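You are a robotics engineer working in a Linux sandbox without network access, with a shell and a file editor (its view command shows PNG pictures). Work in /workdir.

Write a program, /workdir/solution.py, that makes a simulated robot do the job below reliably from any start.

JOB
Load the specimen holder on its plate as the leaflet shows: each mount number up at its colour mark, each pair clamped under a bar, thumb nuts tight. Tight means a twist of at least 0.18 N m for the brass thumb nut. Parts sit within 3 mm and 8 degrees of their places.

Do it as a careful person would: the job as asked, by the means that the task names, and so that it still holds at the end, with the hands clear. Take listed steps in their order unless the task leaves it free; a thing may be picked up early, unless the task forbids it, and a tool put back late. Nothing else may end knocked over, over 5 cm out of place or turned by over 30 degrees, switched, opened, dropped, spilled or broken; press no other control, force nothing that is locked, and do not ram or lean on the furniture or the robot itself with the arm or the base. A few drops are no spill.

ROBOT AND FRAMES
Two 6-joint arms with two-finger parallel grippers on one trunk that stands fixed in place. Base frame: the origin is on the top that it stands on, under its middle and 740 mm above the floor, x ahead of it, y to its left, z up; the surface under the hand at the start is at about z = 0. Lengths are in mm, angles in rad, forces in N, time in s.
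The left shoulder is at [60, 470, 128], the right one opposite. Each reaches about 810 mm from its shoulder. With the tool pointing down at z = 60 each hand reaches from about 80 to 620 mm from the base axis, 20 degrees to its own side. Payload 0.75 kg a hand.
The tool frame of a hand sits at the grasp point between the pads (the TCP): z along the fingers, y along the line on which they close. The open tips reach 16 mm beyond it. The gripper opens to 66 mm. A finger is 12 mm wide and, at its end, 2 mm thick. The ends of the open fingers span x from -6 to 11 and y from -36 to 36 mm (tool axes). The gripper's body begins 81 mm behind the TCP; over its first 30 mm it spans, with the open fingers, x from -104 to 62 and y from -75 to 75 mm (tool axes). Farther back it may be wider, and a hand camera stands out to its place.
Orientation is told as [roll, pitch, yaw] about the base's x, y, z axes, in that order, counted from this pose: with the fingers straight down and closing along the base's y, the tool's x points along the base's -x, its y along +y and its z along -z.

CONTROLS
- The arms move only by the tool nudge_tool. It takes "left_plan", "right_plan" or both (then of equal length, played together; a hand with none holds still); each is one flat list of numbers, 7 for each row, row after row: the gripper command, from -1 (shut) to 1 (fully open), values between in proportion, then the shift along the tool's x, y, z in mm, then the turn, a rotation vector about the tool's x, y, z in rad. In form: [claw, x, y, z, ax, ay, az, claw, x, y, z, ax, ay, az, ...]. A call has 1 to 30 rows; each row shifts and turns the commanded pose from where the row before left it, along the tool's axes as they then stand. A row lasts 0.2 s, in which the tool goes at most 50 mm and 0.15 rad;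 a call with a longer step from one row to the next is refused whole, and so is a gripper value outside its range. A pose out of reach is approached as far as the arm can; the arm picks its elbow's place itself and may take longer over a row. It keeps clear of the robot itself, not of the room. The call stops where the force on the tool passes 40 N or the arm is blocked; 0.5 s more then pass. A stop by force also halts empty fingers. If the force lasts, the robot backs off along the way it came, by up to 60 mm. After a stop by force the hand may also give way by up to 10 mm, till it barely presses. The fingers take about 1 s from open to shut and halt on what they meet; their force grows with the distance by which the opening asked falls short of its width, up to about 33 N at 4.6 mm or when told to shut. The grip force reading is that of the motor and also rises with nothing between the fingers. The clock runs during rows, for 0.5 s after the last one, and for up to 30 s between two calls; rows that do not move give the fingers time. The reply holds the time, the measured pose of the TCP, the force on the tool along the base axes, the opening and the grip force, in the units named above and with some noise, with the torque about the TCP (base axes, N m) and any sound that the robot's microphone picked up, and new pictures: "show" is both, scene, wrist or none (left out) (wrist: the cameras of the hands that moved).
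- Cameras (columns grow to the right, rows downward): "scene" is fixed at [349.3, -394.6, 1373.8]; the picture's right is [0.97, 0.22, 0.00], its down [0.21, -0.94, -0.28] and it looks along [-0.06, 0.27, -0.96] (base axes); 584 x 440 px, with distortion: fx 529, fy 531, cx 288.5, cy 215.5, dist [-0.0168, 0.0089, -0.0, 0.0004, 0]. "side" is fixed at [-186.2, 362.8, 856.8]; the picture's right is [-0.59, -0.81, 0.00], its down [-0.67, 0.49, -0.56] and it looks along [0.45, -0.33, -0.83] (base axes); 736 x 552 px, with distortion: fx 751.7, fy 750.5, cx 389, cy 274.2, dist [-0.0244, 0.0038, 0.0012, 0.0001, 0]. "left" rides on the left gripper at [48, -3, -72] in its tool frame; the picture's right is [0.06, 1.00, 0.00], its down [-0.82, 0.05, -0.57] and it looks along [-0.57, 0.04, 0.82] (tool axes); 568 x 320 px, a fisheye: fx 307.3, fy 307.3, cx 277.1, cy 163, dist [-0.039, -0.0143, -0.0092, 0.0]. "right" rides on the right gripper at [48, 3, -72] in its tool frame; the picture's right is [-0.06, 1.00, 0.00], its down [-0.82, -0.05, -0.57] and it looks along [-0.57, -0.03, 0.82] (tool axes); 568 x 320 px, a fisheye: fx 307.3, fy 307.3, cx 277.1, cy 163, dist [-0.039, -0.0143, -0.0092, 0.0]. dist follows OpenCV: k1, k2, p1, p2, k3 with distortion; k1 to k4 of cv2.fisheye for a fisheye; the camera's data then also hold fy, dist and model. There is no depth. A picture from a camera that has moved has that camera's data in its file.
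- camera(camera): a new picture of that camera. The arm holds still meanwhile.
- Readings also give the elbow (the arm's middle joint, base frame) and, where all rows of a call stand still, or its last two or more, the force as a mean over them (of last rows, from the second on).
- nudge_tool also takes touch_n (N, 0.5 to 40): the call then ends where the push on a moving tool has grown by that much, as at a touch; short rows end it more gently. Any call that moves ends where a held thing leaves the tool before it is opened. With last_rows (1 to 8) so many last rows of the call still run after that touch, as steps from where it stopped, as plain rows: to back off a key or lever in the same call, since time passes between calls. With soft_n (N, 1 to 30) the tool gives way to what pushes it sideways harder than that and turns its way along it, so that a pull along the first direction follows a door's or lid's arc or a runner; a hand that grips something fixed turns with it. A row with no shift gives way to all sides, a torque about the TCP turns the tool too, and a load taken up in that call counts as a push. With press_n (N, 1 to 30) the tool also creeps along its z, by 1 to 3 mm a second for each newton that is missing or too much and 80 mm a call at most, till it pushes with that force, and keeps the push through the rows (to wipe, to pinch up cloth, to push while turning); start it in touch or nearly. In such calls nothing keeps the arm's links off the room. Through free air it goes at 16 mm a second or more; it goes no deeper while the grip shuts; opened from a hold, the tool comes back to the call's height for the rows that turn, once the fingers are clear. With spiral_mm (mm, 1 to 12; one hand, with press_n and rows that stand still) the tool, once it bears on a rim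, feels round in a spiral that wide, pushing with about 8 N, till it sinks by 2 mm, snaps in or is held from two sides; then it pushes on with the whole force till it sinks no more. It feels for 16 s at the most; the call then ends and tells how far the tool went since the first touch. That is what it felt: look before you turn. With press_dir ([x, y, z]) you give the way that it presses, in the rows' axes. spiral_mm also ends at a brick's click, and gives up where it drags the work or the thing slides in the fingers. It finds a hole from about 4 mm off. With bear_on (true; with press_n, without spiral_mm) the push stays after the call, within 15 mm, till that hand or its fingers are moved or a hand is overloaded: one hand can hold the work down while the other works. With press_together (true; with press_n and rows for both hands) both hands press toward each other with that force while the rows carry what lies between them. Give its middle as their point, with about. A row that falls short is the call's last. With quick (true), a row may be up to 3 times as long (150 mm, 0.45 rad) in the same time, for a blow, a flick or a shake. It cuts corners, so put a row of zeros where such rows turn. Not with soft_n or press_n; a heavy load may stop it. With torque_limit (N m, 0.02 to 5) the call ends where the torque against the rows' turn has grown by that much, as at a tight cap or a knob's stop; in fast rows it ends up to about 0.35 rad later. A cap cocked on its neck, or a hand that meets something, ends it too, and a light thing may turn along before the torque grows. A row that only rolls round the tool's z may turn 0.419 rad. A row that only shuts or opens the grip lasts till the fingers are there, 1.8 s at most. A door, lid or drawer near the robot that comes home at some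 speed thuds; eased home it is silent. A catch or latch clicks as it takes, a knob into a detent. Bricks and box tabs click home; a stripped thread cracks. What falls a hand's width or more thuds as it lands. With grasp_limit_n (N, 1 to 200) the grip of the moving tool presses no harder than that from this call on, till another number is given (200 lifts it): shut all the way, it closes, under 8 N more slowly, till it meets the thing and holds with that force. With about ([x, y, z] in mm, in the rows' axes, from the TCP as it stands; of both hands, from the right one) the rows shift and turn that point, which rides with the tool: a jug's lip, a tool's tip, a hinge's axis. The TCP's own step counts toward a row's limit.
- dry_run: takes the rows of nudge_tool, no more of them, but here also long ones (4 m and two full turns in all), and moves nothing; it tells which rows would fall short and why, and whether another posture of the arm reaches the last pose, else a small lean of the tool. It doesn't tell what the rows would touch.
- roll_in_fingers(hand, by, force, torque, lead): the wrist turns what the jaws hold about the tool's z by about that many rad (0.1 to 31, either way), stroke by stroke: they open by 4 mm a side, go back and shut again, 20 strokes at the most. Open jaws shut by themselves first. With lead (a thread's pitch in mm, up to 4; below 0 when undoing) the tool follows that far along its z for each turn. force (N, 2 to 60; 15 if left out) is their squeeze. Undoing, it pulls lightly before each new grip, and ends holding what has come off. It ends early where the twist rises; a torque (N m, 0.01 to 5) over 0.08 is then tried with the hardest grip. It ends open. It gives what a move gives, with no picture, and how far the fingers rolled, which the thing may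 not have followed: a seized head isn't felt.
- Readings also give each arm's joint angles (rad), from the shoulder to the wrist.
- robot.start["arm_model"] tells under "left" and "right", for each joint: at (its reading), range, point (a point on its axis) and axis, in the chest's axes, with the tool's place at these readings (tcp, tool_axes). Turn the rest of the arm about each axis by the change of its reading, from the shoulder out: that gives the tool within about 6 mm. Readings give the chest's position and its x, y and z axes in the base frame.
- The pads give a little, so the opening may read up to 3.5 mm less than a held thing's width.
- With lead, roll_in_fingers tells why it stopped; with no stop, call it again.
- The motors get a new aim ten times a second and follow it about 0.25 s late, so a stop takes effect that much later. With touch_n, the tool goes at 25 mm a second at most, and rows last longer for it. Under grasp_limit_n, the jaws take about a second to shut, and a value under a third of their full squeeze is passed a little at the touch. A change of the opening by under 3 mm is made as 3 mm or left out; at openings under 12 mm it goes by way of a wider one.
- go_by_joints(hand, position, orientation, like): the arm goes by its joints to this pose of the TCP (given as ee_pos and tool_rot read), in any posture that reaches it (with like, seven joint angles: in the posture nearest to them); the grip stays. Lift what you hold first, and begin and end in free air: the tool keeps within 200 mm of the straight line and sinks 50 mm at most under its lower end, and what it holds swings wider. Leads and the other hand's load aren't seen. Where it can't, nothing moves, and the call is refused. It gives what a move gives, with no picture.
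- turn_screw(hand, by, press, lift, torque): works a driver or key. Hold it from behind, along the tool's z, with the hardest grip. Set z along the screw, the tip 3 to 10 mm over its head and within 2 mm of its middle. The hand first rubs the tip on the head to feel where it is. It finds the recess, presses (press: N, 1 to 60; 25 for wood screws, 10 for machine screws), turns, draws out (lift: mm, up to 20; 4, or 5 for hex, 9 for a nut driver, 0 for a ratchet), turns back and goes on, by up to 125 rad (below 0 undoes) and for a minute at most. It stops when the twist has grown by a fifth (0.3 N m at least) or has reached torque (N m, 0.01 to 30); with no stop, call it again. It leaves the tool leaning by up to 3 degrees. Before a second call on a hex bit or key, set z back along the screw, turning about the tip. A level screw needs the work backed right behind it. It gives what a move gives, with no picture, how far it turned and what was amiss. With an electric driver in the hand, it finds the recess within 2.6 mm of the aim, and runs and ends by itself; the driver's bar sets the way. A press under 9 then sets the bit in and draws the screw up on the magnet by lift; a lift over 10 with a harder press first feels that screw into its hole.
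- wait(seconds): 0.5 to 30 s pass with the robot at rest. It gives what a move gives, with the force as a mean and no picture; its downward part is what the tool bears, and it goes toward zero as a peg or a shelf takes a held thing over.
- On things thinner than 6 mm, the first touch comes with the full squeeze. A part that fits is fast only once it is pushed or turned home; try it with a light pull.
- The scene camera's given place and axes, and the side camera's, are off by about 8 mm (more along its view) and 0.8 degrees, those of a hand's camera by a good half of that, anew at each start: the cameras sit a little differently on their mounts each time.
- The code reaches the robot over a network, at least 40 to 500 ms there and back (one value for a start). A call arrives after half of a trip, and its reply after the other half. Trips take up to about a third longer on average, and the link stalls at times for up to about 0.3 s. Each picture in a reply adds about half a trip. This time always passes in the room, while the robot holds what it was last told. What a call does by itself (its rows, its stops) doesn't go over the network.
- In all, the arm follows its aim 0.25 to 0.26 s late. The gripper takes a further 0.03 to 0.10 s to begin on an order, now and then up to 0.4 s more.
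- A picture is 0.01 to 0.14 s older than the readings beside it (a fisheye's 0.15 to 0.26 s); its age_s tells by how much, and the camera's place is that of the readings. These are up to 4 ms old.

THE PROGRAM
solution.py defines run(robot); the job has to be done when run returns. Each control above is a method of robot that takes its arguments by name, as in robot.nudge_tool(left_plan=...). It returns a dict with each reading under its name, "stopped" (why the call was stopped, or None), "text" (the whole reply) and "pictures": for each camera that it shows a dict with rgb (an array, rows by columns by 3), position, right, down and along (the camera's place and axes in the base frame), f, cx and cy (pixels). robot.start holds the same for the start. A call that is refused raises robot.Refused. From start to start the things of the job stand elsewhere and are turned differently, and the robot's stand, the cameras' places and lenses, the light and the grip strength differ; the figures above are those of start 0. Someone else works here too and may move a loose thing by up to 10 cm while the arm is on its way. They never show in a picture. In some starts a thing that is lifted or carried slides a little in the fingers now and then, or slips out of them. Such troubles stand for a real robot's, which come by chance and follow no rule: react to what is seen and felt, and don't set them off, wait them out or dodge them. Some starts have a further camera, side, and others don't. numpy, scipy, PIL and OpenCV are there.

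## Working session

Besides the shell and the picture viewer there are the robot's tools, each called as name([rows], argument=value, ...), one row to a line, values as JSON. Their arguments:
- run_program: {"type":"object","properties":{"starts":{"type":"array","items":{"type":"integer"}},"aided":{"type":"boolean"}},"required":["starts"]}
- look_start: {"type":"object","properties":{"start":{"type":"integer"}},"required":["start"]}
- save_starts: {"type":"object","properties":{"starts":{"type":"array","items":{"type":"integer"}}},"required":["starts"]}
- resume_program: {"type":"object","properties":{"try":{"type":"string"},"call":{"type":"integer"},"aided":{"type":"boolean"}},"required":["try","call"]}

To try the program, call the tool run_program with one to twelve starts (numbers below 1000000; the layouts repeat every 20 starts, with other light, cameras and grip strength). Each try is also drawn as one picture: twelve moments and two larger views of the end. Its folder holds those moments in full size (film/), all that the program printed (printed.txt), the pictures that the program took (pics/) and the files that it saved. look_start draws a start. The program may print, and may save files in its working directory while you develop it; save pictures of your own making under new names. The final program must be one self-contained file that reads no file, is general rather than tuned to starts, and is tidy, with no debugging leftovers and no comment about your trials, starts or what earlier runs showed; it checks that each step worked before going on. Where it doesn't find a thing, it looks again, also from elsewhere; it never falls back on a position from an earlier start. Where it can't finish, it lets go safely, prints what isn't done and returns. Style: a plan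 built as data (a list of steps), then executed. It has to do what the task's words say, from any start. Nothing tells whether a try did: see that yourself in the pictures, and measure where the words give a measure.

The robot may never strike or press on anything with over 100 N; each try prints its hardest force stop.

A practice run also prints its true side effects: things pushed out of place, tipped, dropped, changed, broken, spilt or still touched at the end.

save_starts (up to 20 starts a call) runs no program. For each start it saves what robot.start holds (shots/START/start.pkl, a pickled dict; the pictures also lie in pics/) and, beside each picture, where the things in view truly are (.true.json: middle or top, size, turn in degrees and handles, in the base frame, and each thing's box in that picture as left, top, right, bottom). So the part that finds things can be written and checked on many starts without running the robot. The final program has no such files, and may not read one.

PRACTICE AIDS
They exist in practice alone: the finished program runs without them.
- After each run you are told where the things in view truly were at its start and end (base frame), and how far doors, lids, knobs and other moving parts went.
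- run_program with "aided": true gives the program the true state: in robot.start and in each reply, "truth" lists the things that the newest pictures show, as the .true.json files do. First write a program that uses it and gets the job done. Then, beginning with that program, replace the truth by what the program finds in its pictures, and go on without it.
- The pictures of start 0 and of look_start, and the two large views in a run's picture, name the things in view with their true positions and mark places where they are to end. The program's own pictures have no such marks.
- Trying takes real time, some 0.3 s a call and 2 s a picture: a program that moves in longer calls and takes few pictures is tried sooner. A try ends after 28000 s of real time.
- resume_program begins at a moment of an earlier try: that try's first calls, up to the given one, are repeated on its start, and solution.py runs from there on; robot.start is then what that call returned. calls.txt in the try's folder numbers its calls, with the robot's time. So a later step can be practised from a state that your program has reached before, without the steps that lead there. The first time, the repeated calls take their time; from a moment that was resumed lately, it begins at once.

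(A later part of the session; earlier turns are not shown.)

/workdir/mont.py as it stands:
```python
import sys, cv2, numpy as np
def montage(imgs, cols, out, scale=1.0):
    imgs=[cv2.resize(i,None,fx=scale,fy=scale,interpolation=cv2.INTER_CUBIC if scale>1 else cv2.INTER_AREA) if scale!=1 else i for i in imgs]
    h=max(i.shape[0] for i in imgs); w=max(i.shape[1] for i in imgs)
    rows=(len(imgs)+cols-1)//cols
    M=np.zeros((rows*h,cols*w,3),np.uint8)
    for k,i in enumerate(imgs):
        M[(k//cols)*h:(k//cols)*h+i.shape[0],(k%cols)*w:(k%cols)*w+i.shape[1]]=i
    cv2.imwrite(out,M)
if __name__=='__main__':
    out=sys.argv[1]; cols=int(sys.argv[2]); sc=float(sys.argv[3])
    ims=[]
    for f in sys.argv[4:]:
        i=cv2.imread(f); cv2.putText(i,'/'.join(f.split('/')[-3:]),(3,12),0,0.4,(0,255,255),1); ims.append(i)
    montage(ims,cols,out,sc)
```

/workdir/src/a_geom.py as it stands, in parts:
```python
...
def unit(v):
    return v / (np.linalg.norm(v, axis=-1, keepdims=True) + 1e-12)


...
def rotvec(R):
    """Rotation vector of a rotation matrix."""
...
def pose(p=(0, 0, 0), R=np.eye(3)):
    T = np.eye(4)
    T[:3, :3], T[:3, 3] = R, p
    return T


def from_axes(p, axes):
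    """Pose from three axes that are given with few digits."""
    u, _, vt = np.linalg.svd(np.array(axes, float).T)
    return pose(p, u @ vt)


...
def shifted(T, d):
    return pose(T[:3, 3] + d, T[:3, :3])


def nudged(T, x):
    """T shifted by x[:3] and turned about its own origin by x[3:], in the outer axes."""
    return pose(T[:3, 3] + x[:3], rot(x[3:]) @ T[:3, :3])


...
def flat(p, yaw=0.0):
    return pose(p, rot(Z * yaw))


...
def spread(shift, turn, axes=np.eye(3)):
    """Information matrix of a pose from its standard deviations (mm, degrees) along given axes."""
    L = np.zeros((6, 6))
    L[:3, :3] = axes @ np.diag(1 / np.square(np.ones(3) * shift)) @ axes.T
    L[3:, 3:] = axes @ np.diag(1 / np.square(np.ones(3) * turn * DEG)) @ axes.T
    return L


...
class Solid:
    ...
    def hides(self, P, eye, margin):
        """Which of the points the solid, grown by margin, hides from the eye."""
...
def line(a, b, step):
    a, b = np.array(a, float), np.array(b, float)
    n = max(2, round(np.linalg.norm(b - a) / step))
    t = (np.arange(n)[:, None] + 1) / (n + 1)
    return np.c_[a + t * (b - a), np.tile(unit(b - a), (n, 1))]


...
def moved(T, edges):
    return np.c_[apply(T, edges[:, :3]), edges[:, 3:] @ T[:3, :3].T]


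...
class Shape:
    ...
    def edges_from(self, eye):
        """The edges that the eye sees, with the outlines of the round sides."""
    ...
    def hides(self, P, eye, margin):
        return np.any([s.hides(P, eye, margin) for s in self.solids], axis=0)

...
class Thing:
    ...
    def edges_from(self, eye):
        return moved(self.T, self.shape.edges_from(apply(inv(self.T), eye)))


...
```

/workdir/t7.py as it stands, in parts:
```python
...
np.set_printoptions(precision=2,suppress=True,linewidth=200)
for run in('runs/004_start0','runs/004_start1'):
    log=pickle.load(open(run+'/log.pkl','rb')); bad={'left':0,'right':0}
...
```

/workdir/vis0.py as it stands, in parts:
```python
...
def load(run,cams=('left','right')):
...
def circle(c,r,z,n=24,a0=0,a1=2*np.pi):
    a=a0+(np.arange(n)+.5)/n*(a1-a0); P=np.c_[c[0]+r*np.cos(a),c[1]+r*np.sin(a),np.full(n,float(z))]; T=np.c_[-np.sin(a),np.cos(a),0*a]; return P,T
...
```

View /workdir/v/m.png

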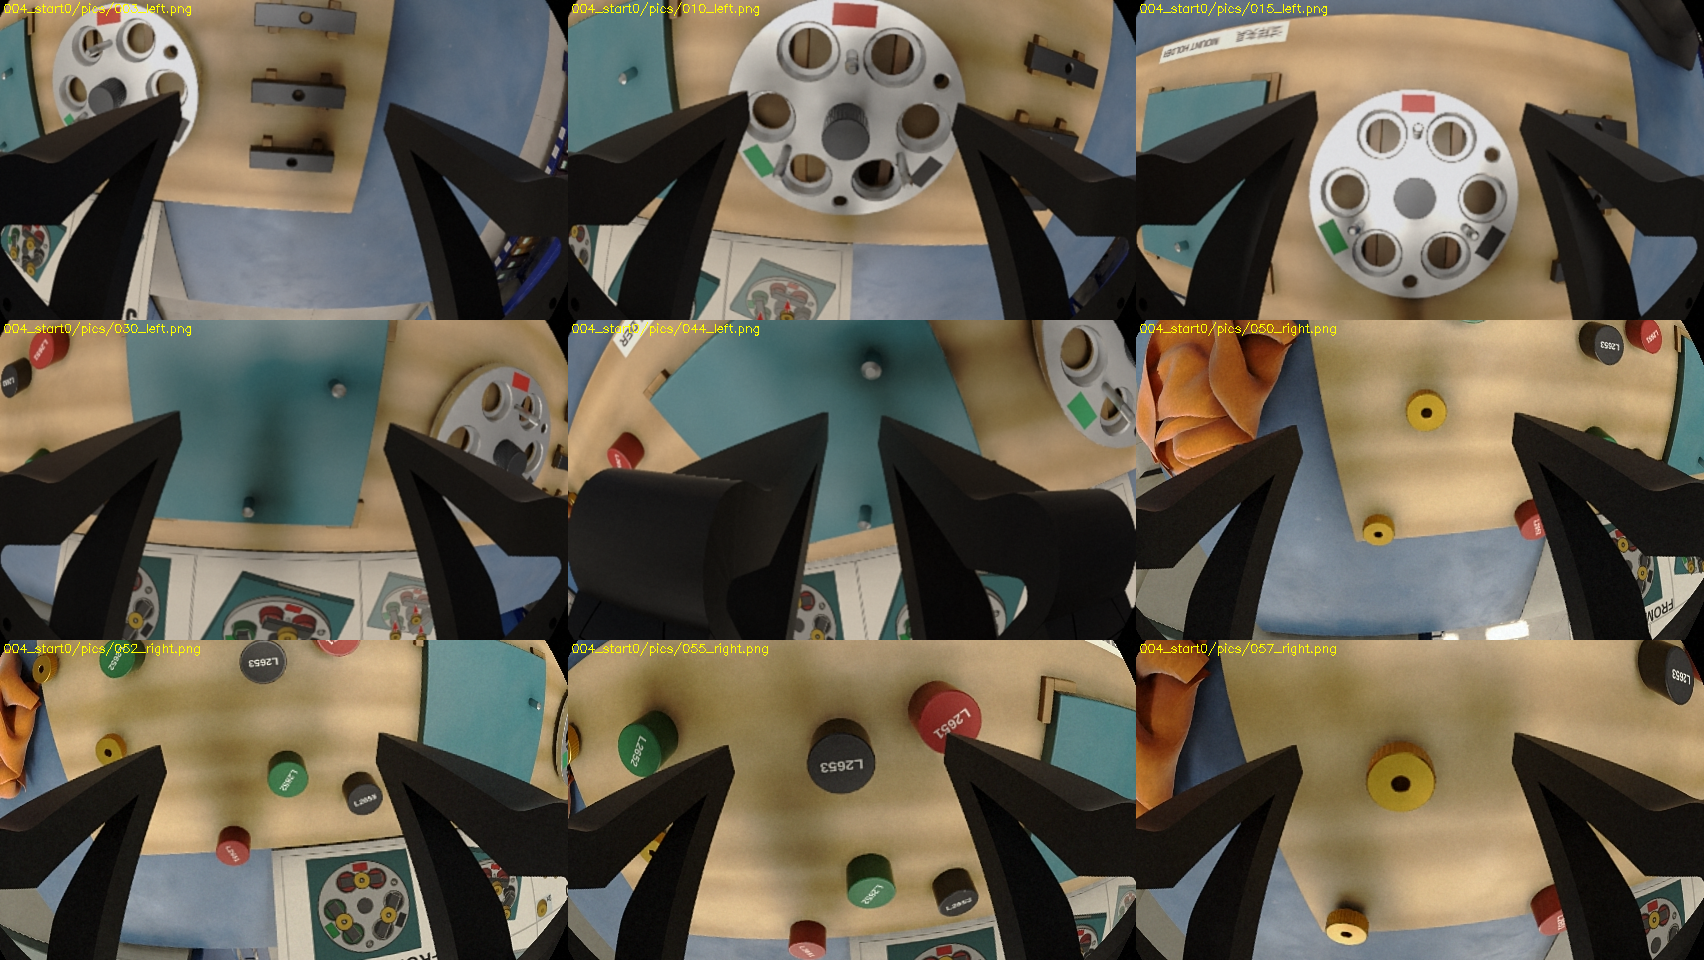

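```bash
cd /workdir; cat t9.py | head -60; cat > t10.py <<'E'
from vis0 import *
from mont import montage
log,V=load('runs/004_start0')
ims=[]
for v in [V[14]]+V[15:19]:
    g=(255*(v.rgb/255.)**0.5).astype(np.uint8)[...,::-1]
    im=cv2.resize(g,None,fx=1.5,fy=1.5,interpolation=cv2.INTER_CUBIC)
    for x in range(0,568,50): cv2.line(im,(int(x*1.5),0),(int(x*1.5),8),(0,255,255)); cv2.putText(im,str(x),(int(x*1.5)+2,20),0,0.4,(0,255,255))
    for y in range(0,320,50): cv2.line(im,(0,int(y*1.5)),(8,int(y*1.5)),(0,255,255)); cv2.putText(im,str(y),(10,int(y*1.5)+4),0,0.4,(0,255,255))
    cv2.putText(im,str(v.gap),(400,60),0,0.7,(0,0,255),2)
    ims.append(im)
montage([ims[0],ims[2],ims[3],ims[4]],2,'v/m.png')
E
python3 t10.py
```

```text
# finger outline fit
from vis0 import *
from mont import montage
np.set_printoptions(precision=2,suppress=True,linewidth=200)
CAM={0:([-3.45,-3.38,-0.6],[-0.56,0.12,-0.02]),1:([0.85,-4.88,-9.9],[0.48,-0.35,-0.05]),7:([-2.5,-3.18,-1.19],[0.08,0.2,0])}
VV=[]
for s in CAM:
    log,V=load(f'runs/004_start{s}')
    for i in (11,15,16,17):
        v=V[i]; v.cp=v.tR.T@(v.p-v.tp)+CAM[s][0]; v.cR=rv(np.radians(CAM[s][1]))@v.tR.T@v.R; v.s=s; v.mask=np.zeros(v.rgb.shape[:2],bool); VV.append(v)
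def model(x,gap):
    P=[];T=[]
    for sd in(-1,1):
        m=lambda a:np.array([a[0],sd*(gap/2+a[1]),a[2]])
        A=m(x[0:3]);B=m(x[3:6]); A2=m([x[6],x[7],-12]); B2=m([x[8],x[9],-25]); A1=m([x[0],x[10],x[2]])
        for a,b,n in((A1,A2,14),(A,B,6),(B,B2,14)):
            t=(np.arange(n)+1.)/(n+1); P.append(a+t[:,None]*(b-a)); T.append(np.tile((b-a)/np.linalg.norm(b-a),(n,1)))
    return np.vstack(P),np.vstack(T)
x=np.array([8.2,0,15,-2.2,0,15,12,16,-12,1,1.]); x0=x.copy()
for L in(20,15,12,9,6,4,3,3,2,2):
    Js=[];ds=[];ws=[]
    for v in VV:
        P,T=model(x,v.gap); u,n=proj_edges(v,P,T,v.cp,v.cR); d,g=find_edges(v,u,n,L)
        Js.append(np.stack([((v.proj(model(x+e,v.gap)[0],v.cp,v.cR)-u)*n).sum(1)*10 for e in .1*np.eye(len(x))],1)); ds.append(d); ws.append((g>5)/(1+(d/(.4*L))**2))
    J=np.vstack(Js);d=np.concatenate(ds);w=np.concatenate(ws)
    lam=np.ones(len(x))*.05; lam[[2,5]]=20
    x=x+np.linalg.solve(J.T@(J*w[:,None])+np.diag(lam),J.T@(w*d)+lam*(x0-x))
print(x,[np.median(np.abs(a)).round(2) for a in ds])
# knuckle and base by triangulating nothing: overlay a grid of guesses
ims=[]
for v in (VV[0],VV[2],VV[4],VV[6]):
    v.rgb=(255*(v.rgb/255.)**.55).astype(np.uint8); im=draw(v,v.proj(model(x,v.gap)[0],v.cp,v.cR),1.6)
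    H=[(8.2,0,15),(8.2,2,15),(14,18,-12),(26,9,-28),(26,45,-28),(14,50,-55),(-22,50,-75),(-22,1,-75),(-2.2,0,15)]
    for sd in(-1,1):
        Q=np.array([(a,sd*(v.gap/2+b),c) for a,b,c in H]); Q=np.vstack([np.linspace(Q[i-1],Q[i],15) for i in range(len(Q))]); draw(v,v.proj(Q,v.cp,v.cR),1.6,(0,0,255),im)
    ims.append(im)
montage(ims,2,'v/m.png')
```

View /workdir/v/m.png

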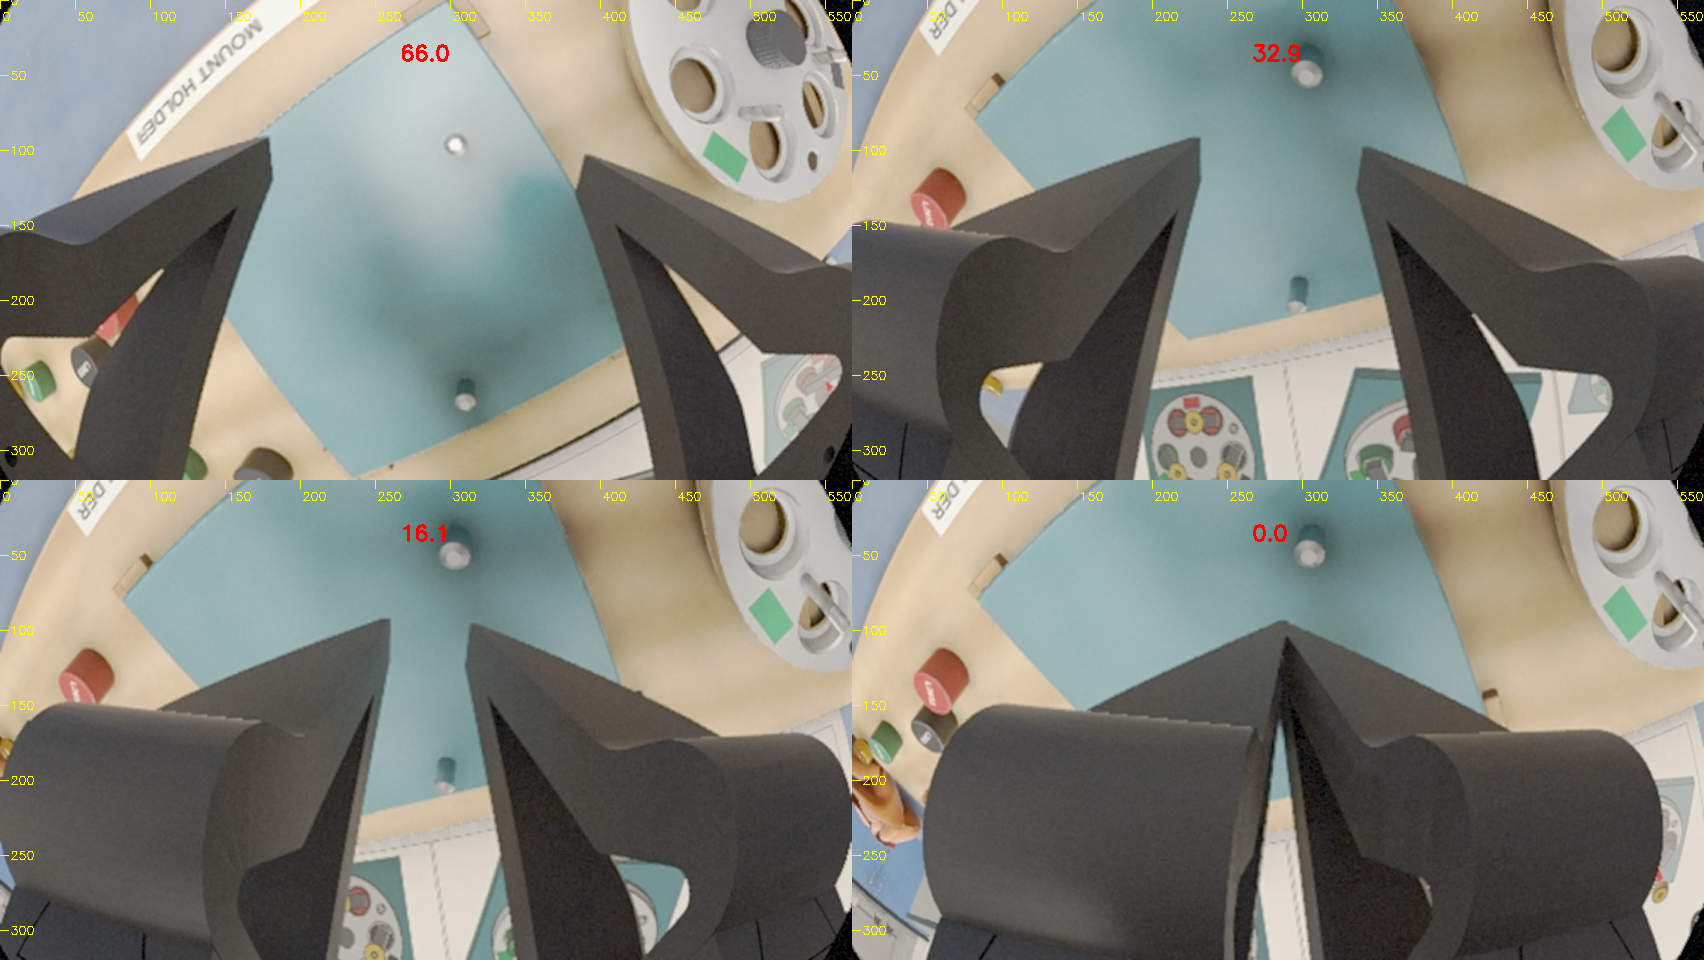

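```bash
cd /workdir; python3 - <<'E'
import pickle,numpy as np
s=pickle.load(open('shots/0/start.pkl','rb'))
print(s.keys())
for h in ('left','right'):
    for k,v in s['arm_model'][h].items(): print(h,k,v)
print({k:(v if k!='rgb' else v.shape) for k,v in s['pictures']['right'].items()})
print(s['text'][:1500] if 'text' in s else '')
for i in range(20):
    s=pickle.load(open(f'shots/{i}/start.pkl','rb')); print(i,s['left_ee_pos'],s['right_ee_pos'],s['pictures']['scene']['position'],list(s['pictures']),s['pictures']['scene']['rgb'].shape,s['pictures']['left']['rgb'].shape,s['pictures']['left']['f'])
E
```

```text
dict_keys(['stopped', 'text', 'clock', 'left_ee_pos', 'left_tool_rot', 'left_ft_force', 'left_torque', 'left_finger_gap', 'left_grasp_force', 'left_joint angles', 'left_elbow', 'right_ee_pos', 'right_tool_rot', 'right_ft_force', 'right_torque', 'right_finger_gap', 'right_grasp_force', 'right_joint angles', 'right_elbow', 'chest position', 'chest axes', 'pictures', 'arm_model'])
left at [0.65275, -0.11554, 0.0, 1.62333, 0.0, 1.64602, 0.65083]
left range [[-3.05433, 3.05433], [-1.81514, 1.22173], [0.0, 0.0], [0.03491, 3.10669], [-3.05433, 3.05433], [-1.8326, 2.19911], [-3.05433, 3.05433]]
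left point [[60.0, 470.0, -48.0], [60.0, 470.0, 0.0], [60.0, 470.0, 0.0], [79.5, 455.1, 304.9], [238.1, 333.8, 317.5], [317.3, 273.2, 323.8], [316.3, 274.0, 219.1]]
left axis [[0.0, 0.0, -1.0], [0.6074, 0.7944, 0.0], [0.0, 0.0, 0.0], [0.6074, 0.7944, 0.0], [-0.7928, 0.6062, -0.063], [0.6074, 0.7944, 0.0001], [0.0097, -0.0075, 0.9999]]
left slides [False, False, False, False, False, False, False]
left tcp [315.5, 274.7, 124.1]
left tool_axes [[-1.0, 0.0011, 0.0089], [0.0012, 1.0, 0.0075], [-0.0089, 0.0075, -0.9999]]
right at [1.09868, 0.57735, 0.0, 0.74421, 0.00175, 1.83836, 1.09519]
right range [[-3.05433, 3.05433], [-1.81514, 1.22173], [0.0, 0.0], [0.03491, 3.10669], [-3.05433, 3.05433], [-1.8326, 2.19911], [-3.05433, 3.05433]]
right point [[60.0, -470.0, -48.0], [60.0, -470.0, 0.0], [60.0, -470.0, 0.0], [157.1, -279.7, 218.9], [245.3, -107.1, 268.3], [289.3, -20.8, 292.9], [288.3, -22.4, 188.2]]
right axis [[0.0, 0.0, 1.0], [-0.8906, 0.4547, 0.0], [0.0, 0.0, 0.0], [-0.8906, 0.4547, 0.0], [0.4406, 0.8631, 0.2467], [-0.8908, 0.4543, 0.0016], [-0.0097, -0.0155, -0.9998]]
right slides [False, False, False, False, False, False, False]
right tcp [287.5, -23.9, 93.2]
right tool_axes [[-1.0, -0.0031, 0.009], [-0.0032, 0.9999, -0.0155], [-0.009, -0.0155, -0.9998]]
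{'position': array([240.8, -20.5, 293.4]), 'right': array([ 0.0574,  0.9982, -0.0168]), 'down': array([ 0.8222, -0.0377,  0.5679]), 'along': array([ 0.5663, -0.0464, -0.8229]), 'f': 307.3, 'cx': 277.1, 'cy': 163.0, 'fy': 307.3, 'dist': array([-0.039 , -0.0143, -0.0092,  0.    ]), 'model': 'fisheye', 'age_s': 0.182, 'rgb': (320, 568, 3)}
clock: 0.0
left_ee_pos: [315.5, 274.7, 251.9]
left_tool_rot: [0.007, 0.009, -0.002]
left_ft_force: [-0.1, 0.9, -1.1]
left_torque: [-0.03, 0.02, -0.02]
left_finger_gap: 66.0
left_grasp_force: 0.1
left_joint angles: [0.653, -0.115, 0.0, 1.623, 0.0, 1.646, 0.651]
left_elbow: [80.1, 454.9, 433.0]
right_ee_pos: [287.4, -24.0, 221.2]
right_tool_rot: [-0.016, 0.009, 0.003]
right_ft_force: [-0.2, 0.2, -0.1]
right_torque: [0.02, -0.01, -0.01]
right_finger_gap: 66.0
right_grasp_force: 0.1
right_joint angles: [1.1, 0.578, 0.0, 0.744, 0.002, 1.838, 1.096]
right_elbow: [157.0, -279.9, 347.0]
chest position: [-0.1, 0.2, 128.1]
chest axes: [[1.0, 0.0, 0.0], [0.0, 1.0, 0.0], [0.0, 0.0, 1.0]]
0 [315.5, 274.7, 251.9] [287.4, -24.0, 221.2] [ 349.3 -394.6 1373.8] ['scene', 'right', 'left', 'side'] (440, 584, 3) (320, 568, 3) 307.3
1 [292.0, 407.6, 328.9] [395.3, -469.5, 203.4] [ -29.3  -37.7 1101.9] ['scene', 'right', 'left', 'side'] (440, 584, 3) (320, 568, 3) 307.3
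2 [290.0, 203.0, 299.1] [351.3, -38.2, 223.8] [ 579.3   77.7 1372.2] ['scene', 'right', 'left', 'side'] (440, 584, 3) (320, 568, 3) 307.3
3 [315.2, 275.6, 331.6] [288.6, -12.2, 221.7] [ 518.1 -199.6 1027. ] ['scene', 'right', 'left', 'side'] (440, 584, 3) (320, 568, 3) 307.3
4 [387.4, 373.8, 248.5] [387.2, -626.7, 210.4] [-139.6 -190.  1084.8] ['scene', 'right', 'left', 'side'] (440, 584, 3) (320, 568, 3) 307.3
5 [364.2, 397.0, 316.7] [288.5, -9.1, 221.3] [ 435.7 -155.4 1052.7] ['scene', 'right', 'left', 'side'] (440, 584, 3) (320, 568, 3) 307.3
6 [434.6, 344.0, 223.4] [350.7, -45.9, 221.2] [ 466.1 -163.6 1014. ] ['scene', 'right', 'left', 'side'] (440, 584, 3) (320, 568, 3) 307.3
7 [285.9, 208.7, 314.7] [350.6, -43.7, 222.9] [ 628.6 -232.4 1337.5] ['scene', 'right', 'left', 'side'] (440, 584, 3) (320, 568, 3) 307.3
8 [420.3, 317.9, 223.5] [288.6, -18.8, 221.9] [ 560.6 -211.6 1367.3] ['scene', 'right', 'left', 'side'] (440, 584, 3) (320, 568, 3) 307.3
9 [375.7, 414.4, 297.4] [348.6, -57.5, 222.0] [ 484.7 -100.  1405.8] ['scene', 'right', 'left', 'side'] (440, 584, 3) (320, 568, 3) 307.3
10 [305.0, 286.6, 332.0] [348.8, -51.5, 221.8] [ 453.7  -33.8 1056.3] ['scene', 'right', 'left', 'side'] (440, 584, 3) (320, 568, 3) 307.3
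11 [312.8, 278.0, 252.5] [349.2, -53.1, 221.4] [ 402.5 -168.  1037.8] ['scene', 'right', 'left', 'side'] (440, 584, 3) (320, 568, 3) 307.3
12 [408.8, 407.1, 271.8] [288.4, -10.1, 222.1] [ 418.6  143.  1436.5] ['scene', 'right', 'left', 'side'] (440, 584, 3) (320, 568, 3) 307.3
13 [298.6, 376.4, 303.5] [395.3, -470.5, 203.3] [ 188.5 -106.  1112.7] ['scene', 'right', 'left', 'side'] (440, 584, 3) (320, 568, 3) 307.3
14 [297.3, 294.0, 293.9] [384.0, -633.3, 211.2] [ -33.6 -416.2 1077.1] ['scene', 'right', 'left', 'side'] (440, 584, 3) (320, 568, 3) 307.3
15 [356.0, 303.4, 245.6] [285.8, -43.6, 272.3] [ 737.2 -118.3 1342.3] ['scene', 'right', 'left', 'side'] (440, 584, 3) (320, 568, 3) 307.3
16 [315.7, 377.7, 295.9] [395.6, -469.4, 203.4] [  -2.8 -164.8 1083.9] ['scene', 'right', 'left', 'side'] (440, 584, 3) (320, 568, 3) 307.3
17 [369.3, 326.1, 287.1] [288.8, -3.6, 221.8] [ 541.4 -183.3  988. ] ['scene', 'right', 'left', 'side'] (440, 584, 3) (320, 568, 3) 307.3
18 [384.5, 368.1, 268.9] [351.3, -38.5, 221.4] [ 530.8 -329.9 1340.5] ['scene', 'right', 'left', 'side'] (440, 584, 3) (320, 568, 3) 307.3
19 [347.5, 332.0, 256.1] [349.5, -48.5, 221.6] [ 454.3 -137.5 1403.7] ['scene', 'right', 'left', 'side'] (440, 584, 3) (320, 568, 3) 307.3
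```

```bash
cd /workdir; cat > src/b_view.py <<'E'


# ---------------------------------------------------------------- pictures

class View:
    """A picture, its lens and the pose T of its camera."""

    def __init__(self, picture, T):
        self.rgb, self.T = picture['rgb'], T
        self.f = np.array([picture['f'], picture.get('fy', picture['f'])])
        self.c = np.array([picture['cx'], picture['cy']])
        self.k = np.array(picture.get('dist', np.zeros(5)))
        self.fisheye = picture.get('model') == 'fisheye'
        self.light = cv2.GaussianBlur((self.rgb.astype(np.float32) / 255) ** 2.2, (0, 0), 0.7)
        self.clear = np.zeros(self.rgb.shape[:2], np.uint8)
        self.clear[4:-4, 4:-4] = 1
        if self.fisheye:
            self.clear &= cv2.circle(np.zeros_like(self.clear), self.c.astype(int), int(self.f[0]), 1, -1)

    @property
    def eye(self):
        return self.T[:3, 3]

    def pixels(self, P):
        x, y, z = np.moveaxis((P - self.eye) @ self.T[:3, :3], -1, 0)
        k = self.k
        if self.fisheye:
            r = np.hypot(x, y) + 1e-9
            t = np.minimum(np.arctan2(r, z), 1.25)
            s = t * np.polyval([k[3], k[2], k[1], k[0], 1], t * t) / r
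            u = x * s, y * s
        else:
            x, y = (np.clip(a / np.maximum(z, 1), -1.5, 1.5) for a in (x, y))
            r2 = x * x + y * y
            s = np.polyval([k[4], k[1], k[0], 1], r2)
            u = (x * s + 2 * k[2] * x * y + k[3] * (r2 + 2 * x * x),
                 y * s + 2 * k[3] * x * y + k[2] * (r2 + 2 * y * y))
        return np.stack(u, -1) * self.f + self.c

    def ray(self, pixel):
        u = (np.asarray(pixel, float) - self.c) / self.f
        r = t = np.linalg.norm(u) + 1e-9
        for _ in range(8):
            t = min(1.25, r / np.polyval(np.r_[self.k[3::-1] if self.fisheye else self.k[1::-1], 1], t * t))
        return self.T[:3, :3] @ unit(np.r_[u / r * (np.tan(t) if self.fisheye else t), 1])

    def onto(self, pixel, z):
        d = self.ray(pixel)
        return self.eye + d * (z - self.eye[2]) / min(d[2], -0.05)

    def cover(self, outline):
        """Marks what lies behind a polygon in space as hidden."""
        P = np.vstack([np.linspace(a, b, 20) for a, b in zip(outline, np.roll(outline, -1, 0))])
        polygon = [np.round(self.pixels(P)).astype(np.int32)]
        cv2.fillPoly(self.clear, polygon, 0)
        cv2.polylines(self.clear, polygon, True, 0, 5)

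    def shows(self, P):
        u = np.clip(np.round(self.pixels(P)).astype(int), 0, np.array(self.clear.shape[::-1]) - 1)
        return self.clear[u[..., 1], u[..., 0]] > 0

    def sample(self, pixels):
        return cv2.remap(self.light, pixels.astype(np.float32), None, cv2.INTER_LINEAR,
                         borderMode=cv2.BORDER_REPLICATE)

    def across(self, E):
        """Pixels of edge samples and the directions across them."""
        u = self.pixels(E[:, :3])
        t = unit(self.pixels(E[:, :3] + 0.05 * E[:, 3:]) - u)
        return u, np.c_[-t[:, 1], t[:, 0]]

    def offsets(self, E, reach):
        """For each edge sample: pixels across it per mm, how far off the picture's edge is, and if there is one."""
        u, n = self.across(E)
        s = np.arange(-reach - 1, reach + 1.01, 0.5)
        profile = self.sample(u[:, None] + s[:, None] * n[:, None])
        gain = 116 * (profile.mean(1, keepdims=True) + 0.01) ** -0.545
        slope = np.linalg.norm((profile[:, 2:] - profile[:, :-2]) * gain, axis=2)
        before, here, after, s = slope[:, :-2], slope[:, 1:-1], slope[:, 2:], s[2:-2]
        merit = here * (here >= np.maximum(before, after)) * np.exp(-0.5 * (s / (0.8 * reach)) ** 2)
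        best = np.arange(len(E)), merit.argmax(1)
        bend = before[best] - 2 * here[best] + after[best] - 1e-9
        d = s[best[1]] + 0.5 * np.clip(0.5 * (before[best] - after[best]) / bend, -1, 1)
        g = np.stack([((self.pixels(E[:, :3] + 0.05 * e) - u) * n).sum(1) / 0.05 for e in np.eye(3)], 1)
        return g, d, (merit[best] > 0) & (here[best] > 5)

    @cached_property
    def edge_maps(self):
        """How much each pixel looks like an edge, for eight directions, with a blank border."""
        image = 16 * np.sqrt(cv2.GaussianBlur(self.rgb.astype(np.float32), (0, 0), 0.7) + 10)
        gx, gy = cv2.Sobel(image, cv2.CV_32F, 1, 0) / 8, cv2.Sobel(image, cv2.CV_32F, 0, 1) / 8
        xx, xy, yy = (gx * gx).sum(2), (gx * gy).sum(2), (gy * gy).sum(2)
        turns = [(float(np.cos(k * np.pi / 8)), float(np.sin(k * np.pi / 8))) for k in range(8)]
        slopes = [np.sqrt(np.maximum(xx * c * c + 2 * xy * c * s + yy * s * s, 0)) for c, s in turns]
        maps = []
        for k in range(8):
            m = cv2.dilate(np.clip((slopes[k] - 1.5 * slopes[k - 4]) / 12, 0, 1), np.ones((3, 3)))
            maps.append(np.pad((cv2.GaussianBlur(m, (0, 0), 1.5) - 0.2) * self.clear, BORDER))
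        return np.array(maps)

    def slide(self, E, span):
        """The best shift of the edges in the picture, up to span pixels, after its score."""
        u, n = self.across(E)
        k = np.round(np.arctan2(n[:, 1], n[:, 0]) / (np.pi / 8)).astype(int) % 8
        windows = np.lib.stride_tricks.sliding_window_view(self.edge_maps, (2 * span + 1,) * 2, axis=(1, 2))
        u = np.round(u).astype(int) + BORDER - span
        inside = np.all((u >= 0) & (u < windows.shape[2:0:-1]), axis=1)
        scores = windows[k[inside], u[inside, 1], u[inside, 0]].sum(0)
        row, column = np.unravel_index(scores.argmax(), scores.shape)
        return scores[row, column], np.array([column, row]) - span


BORDER = 90


@dataclass
class Match:
    """How well a model's edges lie on the picture's: samples that do, samples in view, and what that tells."""
    hits: int = 0
    tried: int = 0
    information: np.ndarray = None

    @property
    def share(self):
        return self.hits / max(self.tried, 1)


def fit(view, E, mover, expected, trust, reaches):
    """Adjusts the pose of mover (the view itself, or what the edges E belong to) till E lies on the picture's edges."""
    if len(E) < 8:
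        return Match()
    start = mover.T
    for reach in reaches:
        now = E if mover is view else moved(mover.T @ inv(start), E)
        g, d, found = view.offsets(now, reach)
        J = np.c_[g, np.cross(now[:, :3] - mover.T[:3, 3], g)] * (-1 if mover is view else 1)
        x = np.zeros(6)
        for _ in range(4):
            w = found / (1 + ((d - J @ x) / (0.25 * reach)) ** 2)
            H = J.T @ (J * w[:, None])
            x = np.linalg.solve(H + trust, J.T @ (w * d) + trust @ gap(expected, mover.T))
        mover.T = nudged(mover.T, x)
    return Match(int(np.sum(found & (np.abs(d - J @ x) < 1))), len(E), H)


def edges_in(view, things, others=(), shown=True):
    """The edges of things that neither they nor the others hide from the view."""
    parts = []
    for thing in things:
        E = thing.edges_from(view.eye)
        E = E[view.shows(E[:, :3])] if shown else E
        for other in {*things, *others} - {thing}:
            E = E[~other.hides(E[:, :3], view.eye, -0.3)]
        parts.append(E)
    return np.vstack(parts)


def search_camera(view, things, steps, span):
    """Takes the best of the given changes of the camera's pose, each with the best change of its aim."""
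    start, E, tried = view.T, edges_in(view, things, shown=False), []
    for step in steps:
        view.T = step(start)
        score, (du, dv) = view.slide(E, span)
        tried.append((score, view.T @ pose(R=rot([dv / view.f[1], -du / view.f[0], 0]))))
    view.T = max(tried, key=lambda t: t[0])[1]


def locate_camera(view, things, others, trust, reaches=(6, 5, 4)):
    expected = view.T
    fit(view, edges_in(view, things, others), view, expected, trust, reaches)
    return fit(view, edges_in(view, things, others), view, expected, trust, (3, 2, 2))
E
cat > build.sh <<'E'
#!/bin/bash
cd /workdir; cat src/[a-z]_*.py > sol.py
E
chmod +x build.sh; ./build.sh
cat > u1.py <<'E'
from sol import *
import pickle, time, json, glob
from mont import montage
np.set_printoptions(precision=2,suppress=True,linewidth=200)
def draw(v,E,s=1,im=None,col=(0,255,255)):
    if im is None: im=cv2.resize(v.rgb[...,::-1],None,fx=s,fy=s,interpolation=cv2.INTER_CUBIC)
    for u in v.pixels(E[:,:3]): cv2.circle(im,(int((u[0]+.5)*s*4-2),int((u[1]+.5)*s*4-2)),3,col,-1,cv2.LINE_AA,2)
    return im
def given(p): return from_axes(p['position'],[p['right'],p['down'],p['along']])
if __name__=='__main__':
  ims=[]
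  for i in range(20):
    s=pickle.load(open(f'shots/{i}/start.pkl','rb'))
    for cam in('scene','side'):
        p=s['pictures'][cam]; t=time.time()
        G=given(p); v=View(p,shifted(G,[-320,0,0]))
        search_camera(v,[BOARD],[lambda T,x=x,y=y,a=a:flat((x,y,0),a*DEG)@T for x in(-60,60) for y in range(-240,241,120) for a in range(-12,13,3)],44)
        search_camera(v,[BOARD],[lambda T,z=z,a=a:flat((0,0,z),a*DEG)@T for z in(-30,0,30) for a in (-1.5,0,1.5)],10)
        m=locate_camera(v,[BOARD],[],spread(60,3))
        B=G@inv(v.T)
        print(i,cam,m.hits,m.tried,B[:3,3],rotvec(B[:3,:3])/DEG,round(time.time()-t,2))
        if cam=='scene' and i<6: ims.append(draw(v,edges_in(v,[BOARD])))
  montage(ims,3,'v/m.png')
E
python3 u1.py
```

```text
0 scene 389 478 [308.17 -32.23  -7.55] [-0.26  1.37  0.4 ] 0.25
0 side 430 478 [325.02 -27.47 -10.14] [ 0.54  0.23 -0.06] 0.26
1 scene 472 478 [322.42  55.68  -0.93] [-0.22  1.08 -0.64] 0.23
1 side 440 478 [314.43  70.06  -4.91] [0.03 0.51 0.5 ] 0.25
2 scene 396 478 [321.28 -31.95  -3.94] [ 0.73 -1.36 -0.18] 0.24
2 side 273 478 [317.96 -31.26 -25.14] [-0.99 -1.27 -0.37] 0.27
3 scene 436 478 [314.66 -45.37 -19.16] [-0.17 -0.36 -0.25] 0.27
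3 side 328 478 [284.25 -13.43  25.17] [-0.61 -0.66 -0.56] 0.29
4 scene 471 478 [329.46 -38.58   0.87] [-0.12  0.5   0.14] 0.23
4 side 336 478 [299.07 -22.57  22.97] [ 1.26 -0.66  1.54] 0.25
5 scene 408 478 [306.03 -54.66 -22.89] [-0.61  0.39  0.5 ] 0.24
5 side 364 478 [311.38 -26.82  -4.6 ] [0.38 1.   0.26] 0.3
6 scene 372 478 [324.58 -43.25 -14.15] [ 0.23 -0.18 -0.45] 0.22
6 side 466 478 [322.72 -35.41  -5.86] [0.01 0.89 0.24] 0.26
7 scene 378 478 [306.44 -46.82 -15.58] [-1.01 -0.19  0.03] 0.24
7 side 451 475 [331.21 -31.76  -1.15] [-0.02  0.12  0.44] 0.24
8 scene 407 478 [319.56 -12.33  -7.53] [ 1.52 -0.46 -0.47] 0.21
8 side 454 478 [331.44 -28.98  -5.15] [ 0.31 -0.23  0.28] 0.25
9 scene 378 478 [319.24 -23.69  18.18] [ 1.15 -1.04 -0.09] 0.23
9 side 440 478 [310.83 -34.16  -5.71] [-0.09  0.35 -0.13] 0.28
10 scene 354 478 [328.37 -20.05  -0.24] [ 1.19 -1.01 -0.32] 0.26
10 side 361 478 [319.28 -35.23   7.35] [-0.65  1.04 -0.18] 0.27
11 scene 365 476 [322.58 -33.2  -21.19] [ 0.19 -0.79  0.09] 0.27
11 side 469 478 [318.76 -35.76 -11.97] [0.34 0.94 0.22] 0.31
12 scene 398 478 [312.61 -29.23   2.47] [ 0.4  -0.17 -0.86] 0.27
12 side 362 476 [323.25 -15.94   0.34] [0.51 0.29 0.22] 0.28
13 scene 468 478 [321.85  17.12   4.75] [0.15 1.52 0.44] 0.32
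13 side 417 478 [326.8    2.54  -4.33] [-0.52  0.04  0.04] 0.3
14 scene 459 478 [301.66 -22.74  -3.33] [0.08 1.37 0.48] 0.27
14 side 464 472 [327.89 -32.53  -0.86] [-0.07  0.28  0.25] 0.31
15 scene 431 478 [315.25 -27.65 -11.9 ] [ 0.51 -0.57 -0.59] 0.3
15 side 333 478 [326.83 -28.97  -3.69] [ 0.43  0.23 -0.42] 0.24
16 scene 453 478 [317.16  69.18   1.24] [-0.11  1.01  0.36] 0.28
16 side 427 478 [323.79  67.25   6.  ] [ 0.14  0.14 -0.11] 0.27
17 scene 431 478 [318.14 -47.56   0.93] [-0.57 -0.43 -0.2 ] 0.26
17 side 298 478 [287.93  -8.44  32.22] [1.32 1.19 0.7 ] 0.27
18 scene 384 478 [338.09 -30.1   -4.94] [ 1.41 -0.4   0.11] 0.24
18 side 444 478 [321.65 -37.74  -1.46] [ 0.13  0.18 -0.13] 0.26
19 scene 391 478 [317.58 -29.49  -5.19] [ 0.95 -1.17 -0.35] 0.22
19 side 438 478 [315.08 -40.12  -0.53] [-0.08  0.48 -0.15] 0.21
```

```bash
cd /workdir; df -h . | tail -1; du -sh runs; head -12 runs/004_start0/calls.txt; python3 - <<'E'
import pickle
log=pickle.load(open('runs/004_start0/log.pkl','rb'))
for i,(n,k,r) in enumerate(log[:8]): print(i,n,list(r.get('pictures',{})))
print(log[2][2]['text']); print(log[3][2]['text'])
E
```

```text
/dev/vda        252G  1.6G   80G   2% /
117M	runs
1 3.0 s nudge_tool
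2 4.7 s nudge_tool
3 4.8 s camera
4 6.3 s nudge_tool
5 6.5 s camera
6 8.6 s nudge_tool
7 8.8 s camera
8 10.3 s nudge_tool
9 10.4 s camera
10 12.3 s nudge_tool
11 12.4 s camera
12 13.8 s nudge_tool
0 start ['scene', 'right', 'left', 'side']
1 nudge_tool []
2 nudge_tool []
3 camera ['left']
4 nudge_tool []
5 camera ['left']
6 nudge_tool []
7 camera ['left']
clock: 4.7
left_ee_pos: [291.1, 290.0, 158.1]
left_tool_rot: [0.007, 0.007, 0.0]
left_ft_force: [1.8, -1.3, 0.5]
left_torque: [0.04, 0.09, 0.01]
left_finger_gap: 66.0
left_grasp_force: 0.0
left_joint angles: [0.661, -0.18, 0.0, 2.007, 0.0, 1.325, 0.661]
left_elbow: [63.9, 467.1, 433.8]
right_ee_pos: [250.6, -381.3, 250.8]
right_tool_rot: [0.016, -0.001, 0.0]
right_ft_force: [1.3, 0.9, 1.1]
right_torque: [-0.02, -0.07, 0.0]
right_finger_gap: 66.0
right_grasp_force: 0.1
right_joint angles: [0.422, -0.494, 0.0, 1.965, 0.014, 1.665, 0.422]
right_elbow: [-22.1, -507.0, 420.0]
left joints allow a turn about the tool's z of: [3.665, -2.269]
chest position: [-0.1, 0.2, 128.1]
chest axes: [[1.0, 0.0, 0.0], [0.0, 1.0, 0.0], [0.0, 0.0, 1.0]]
taken
```

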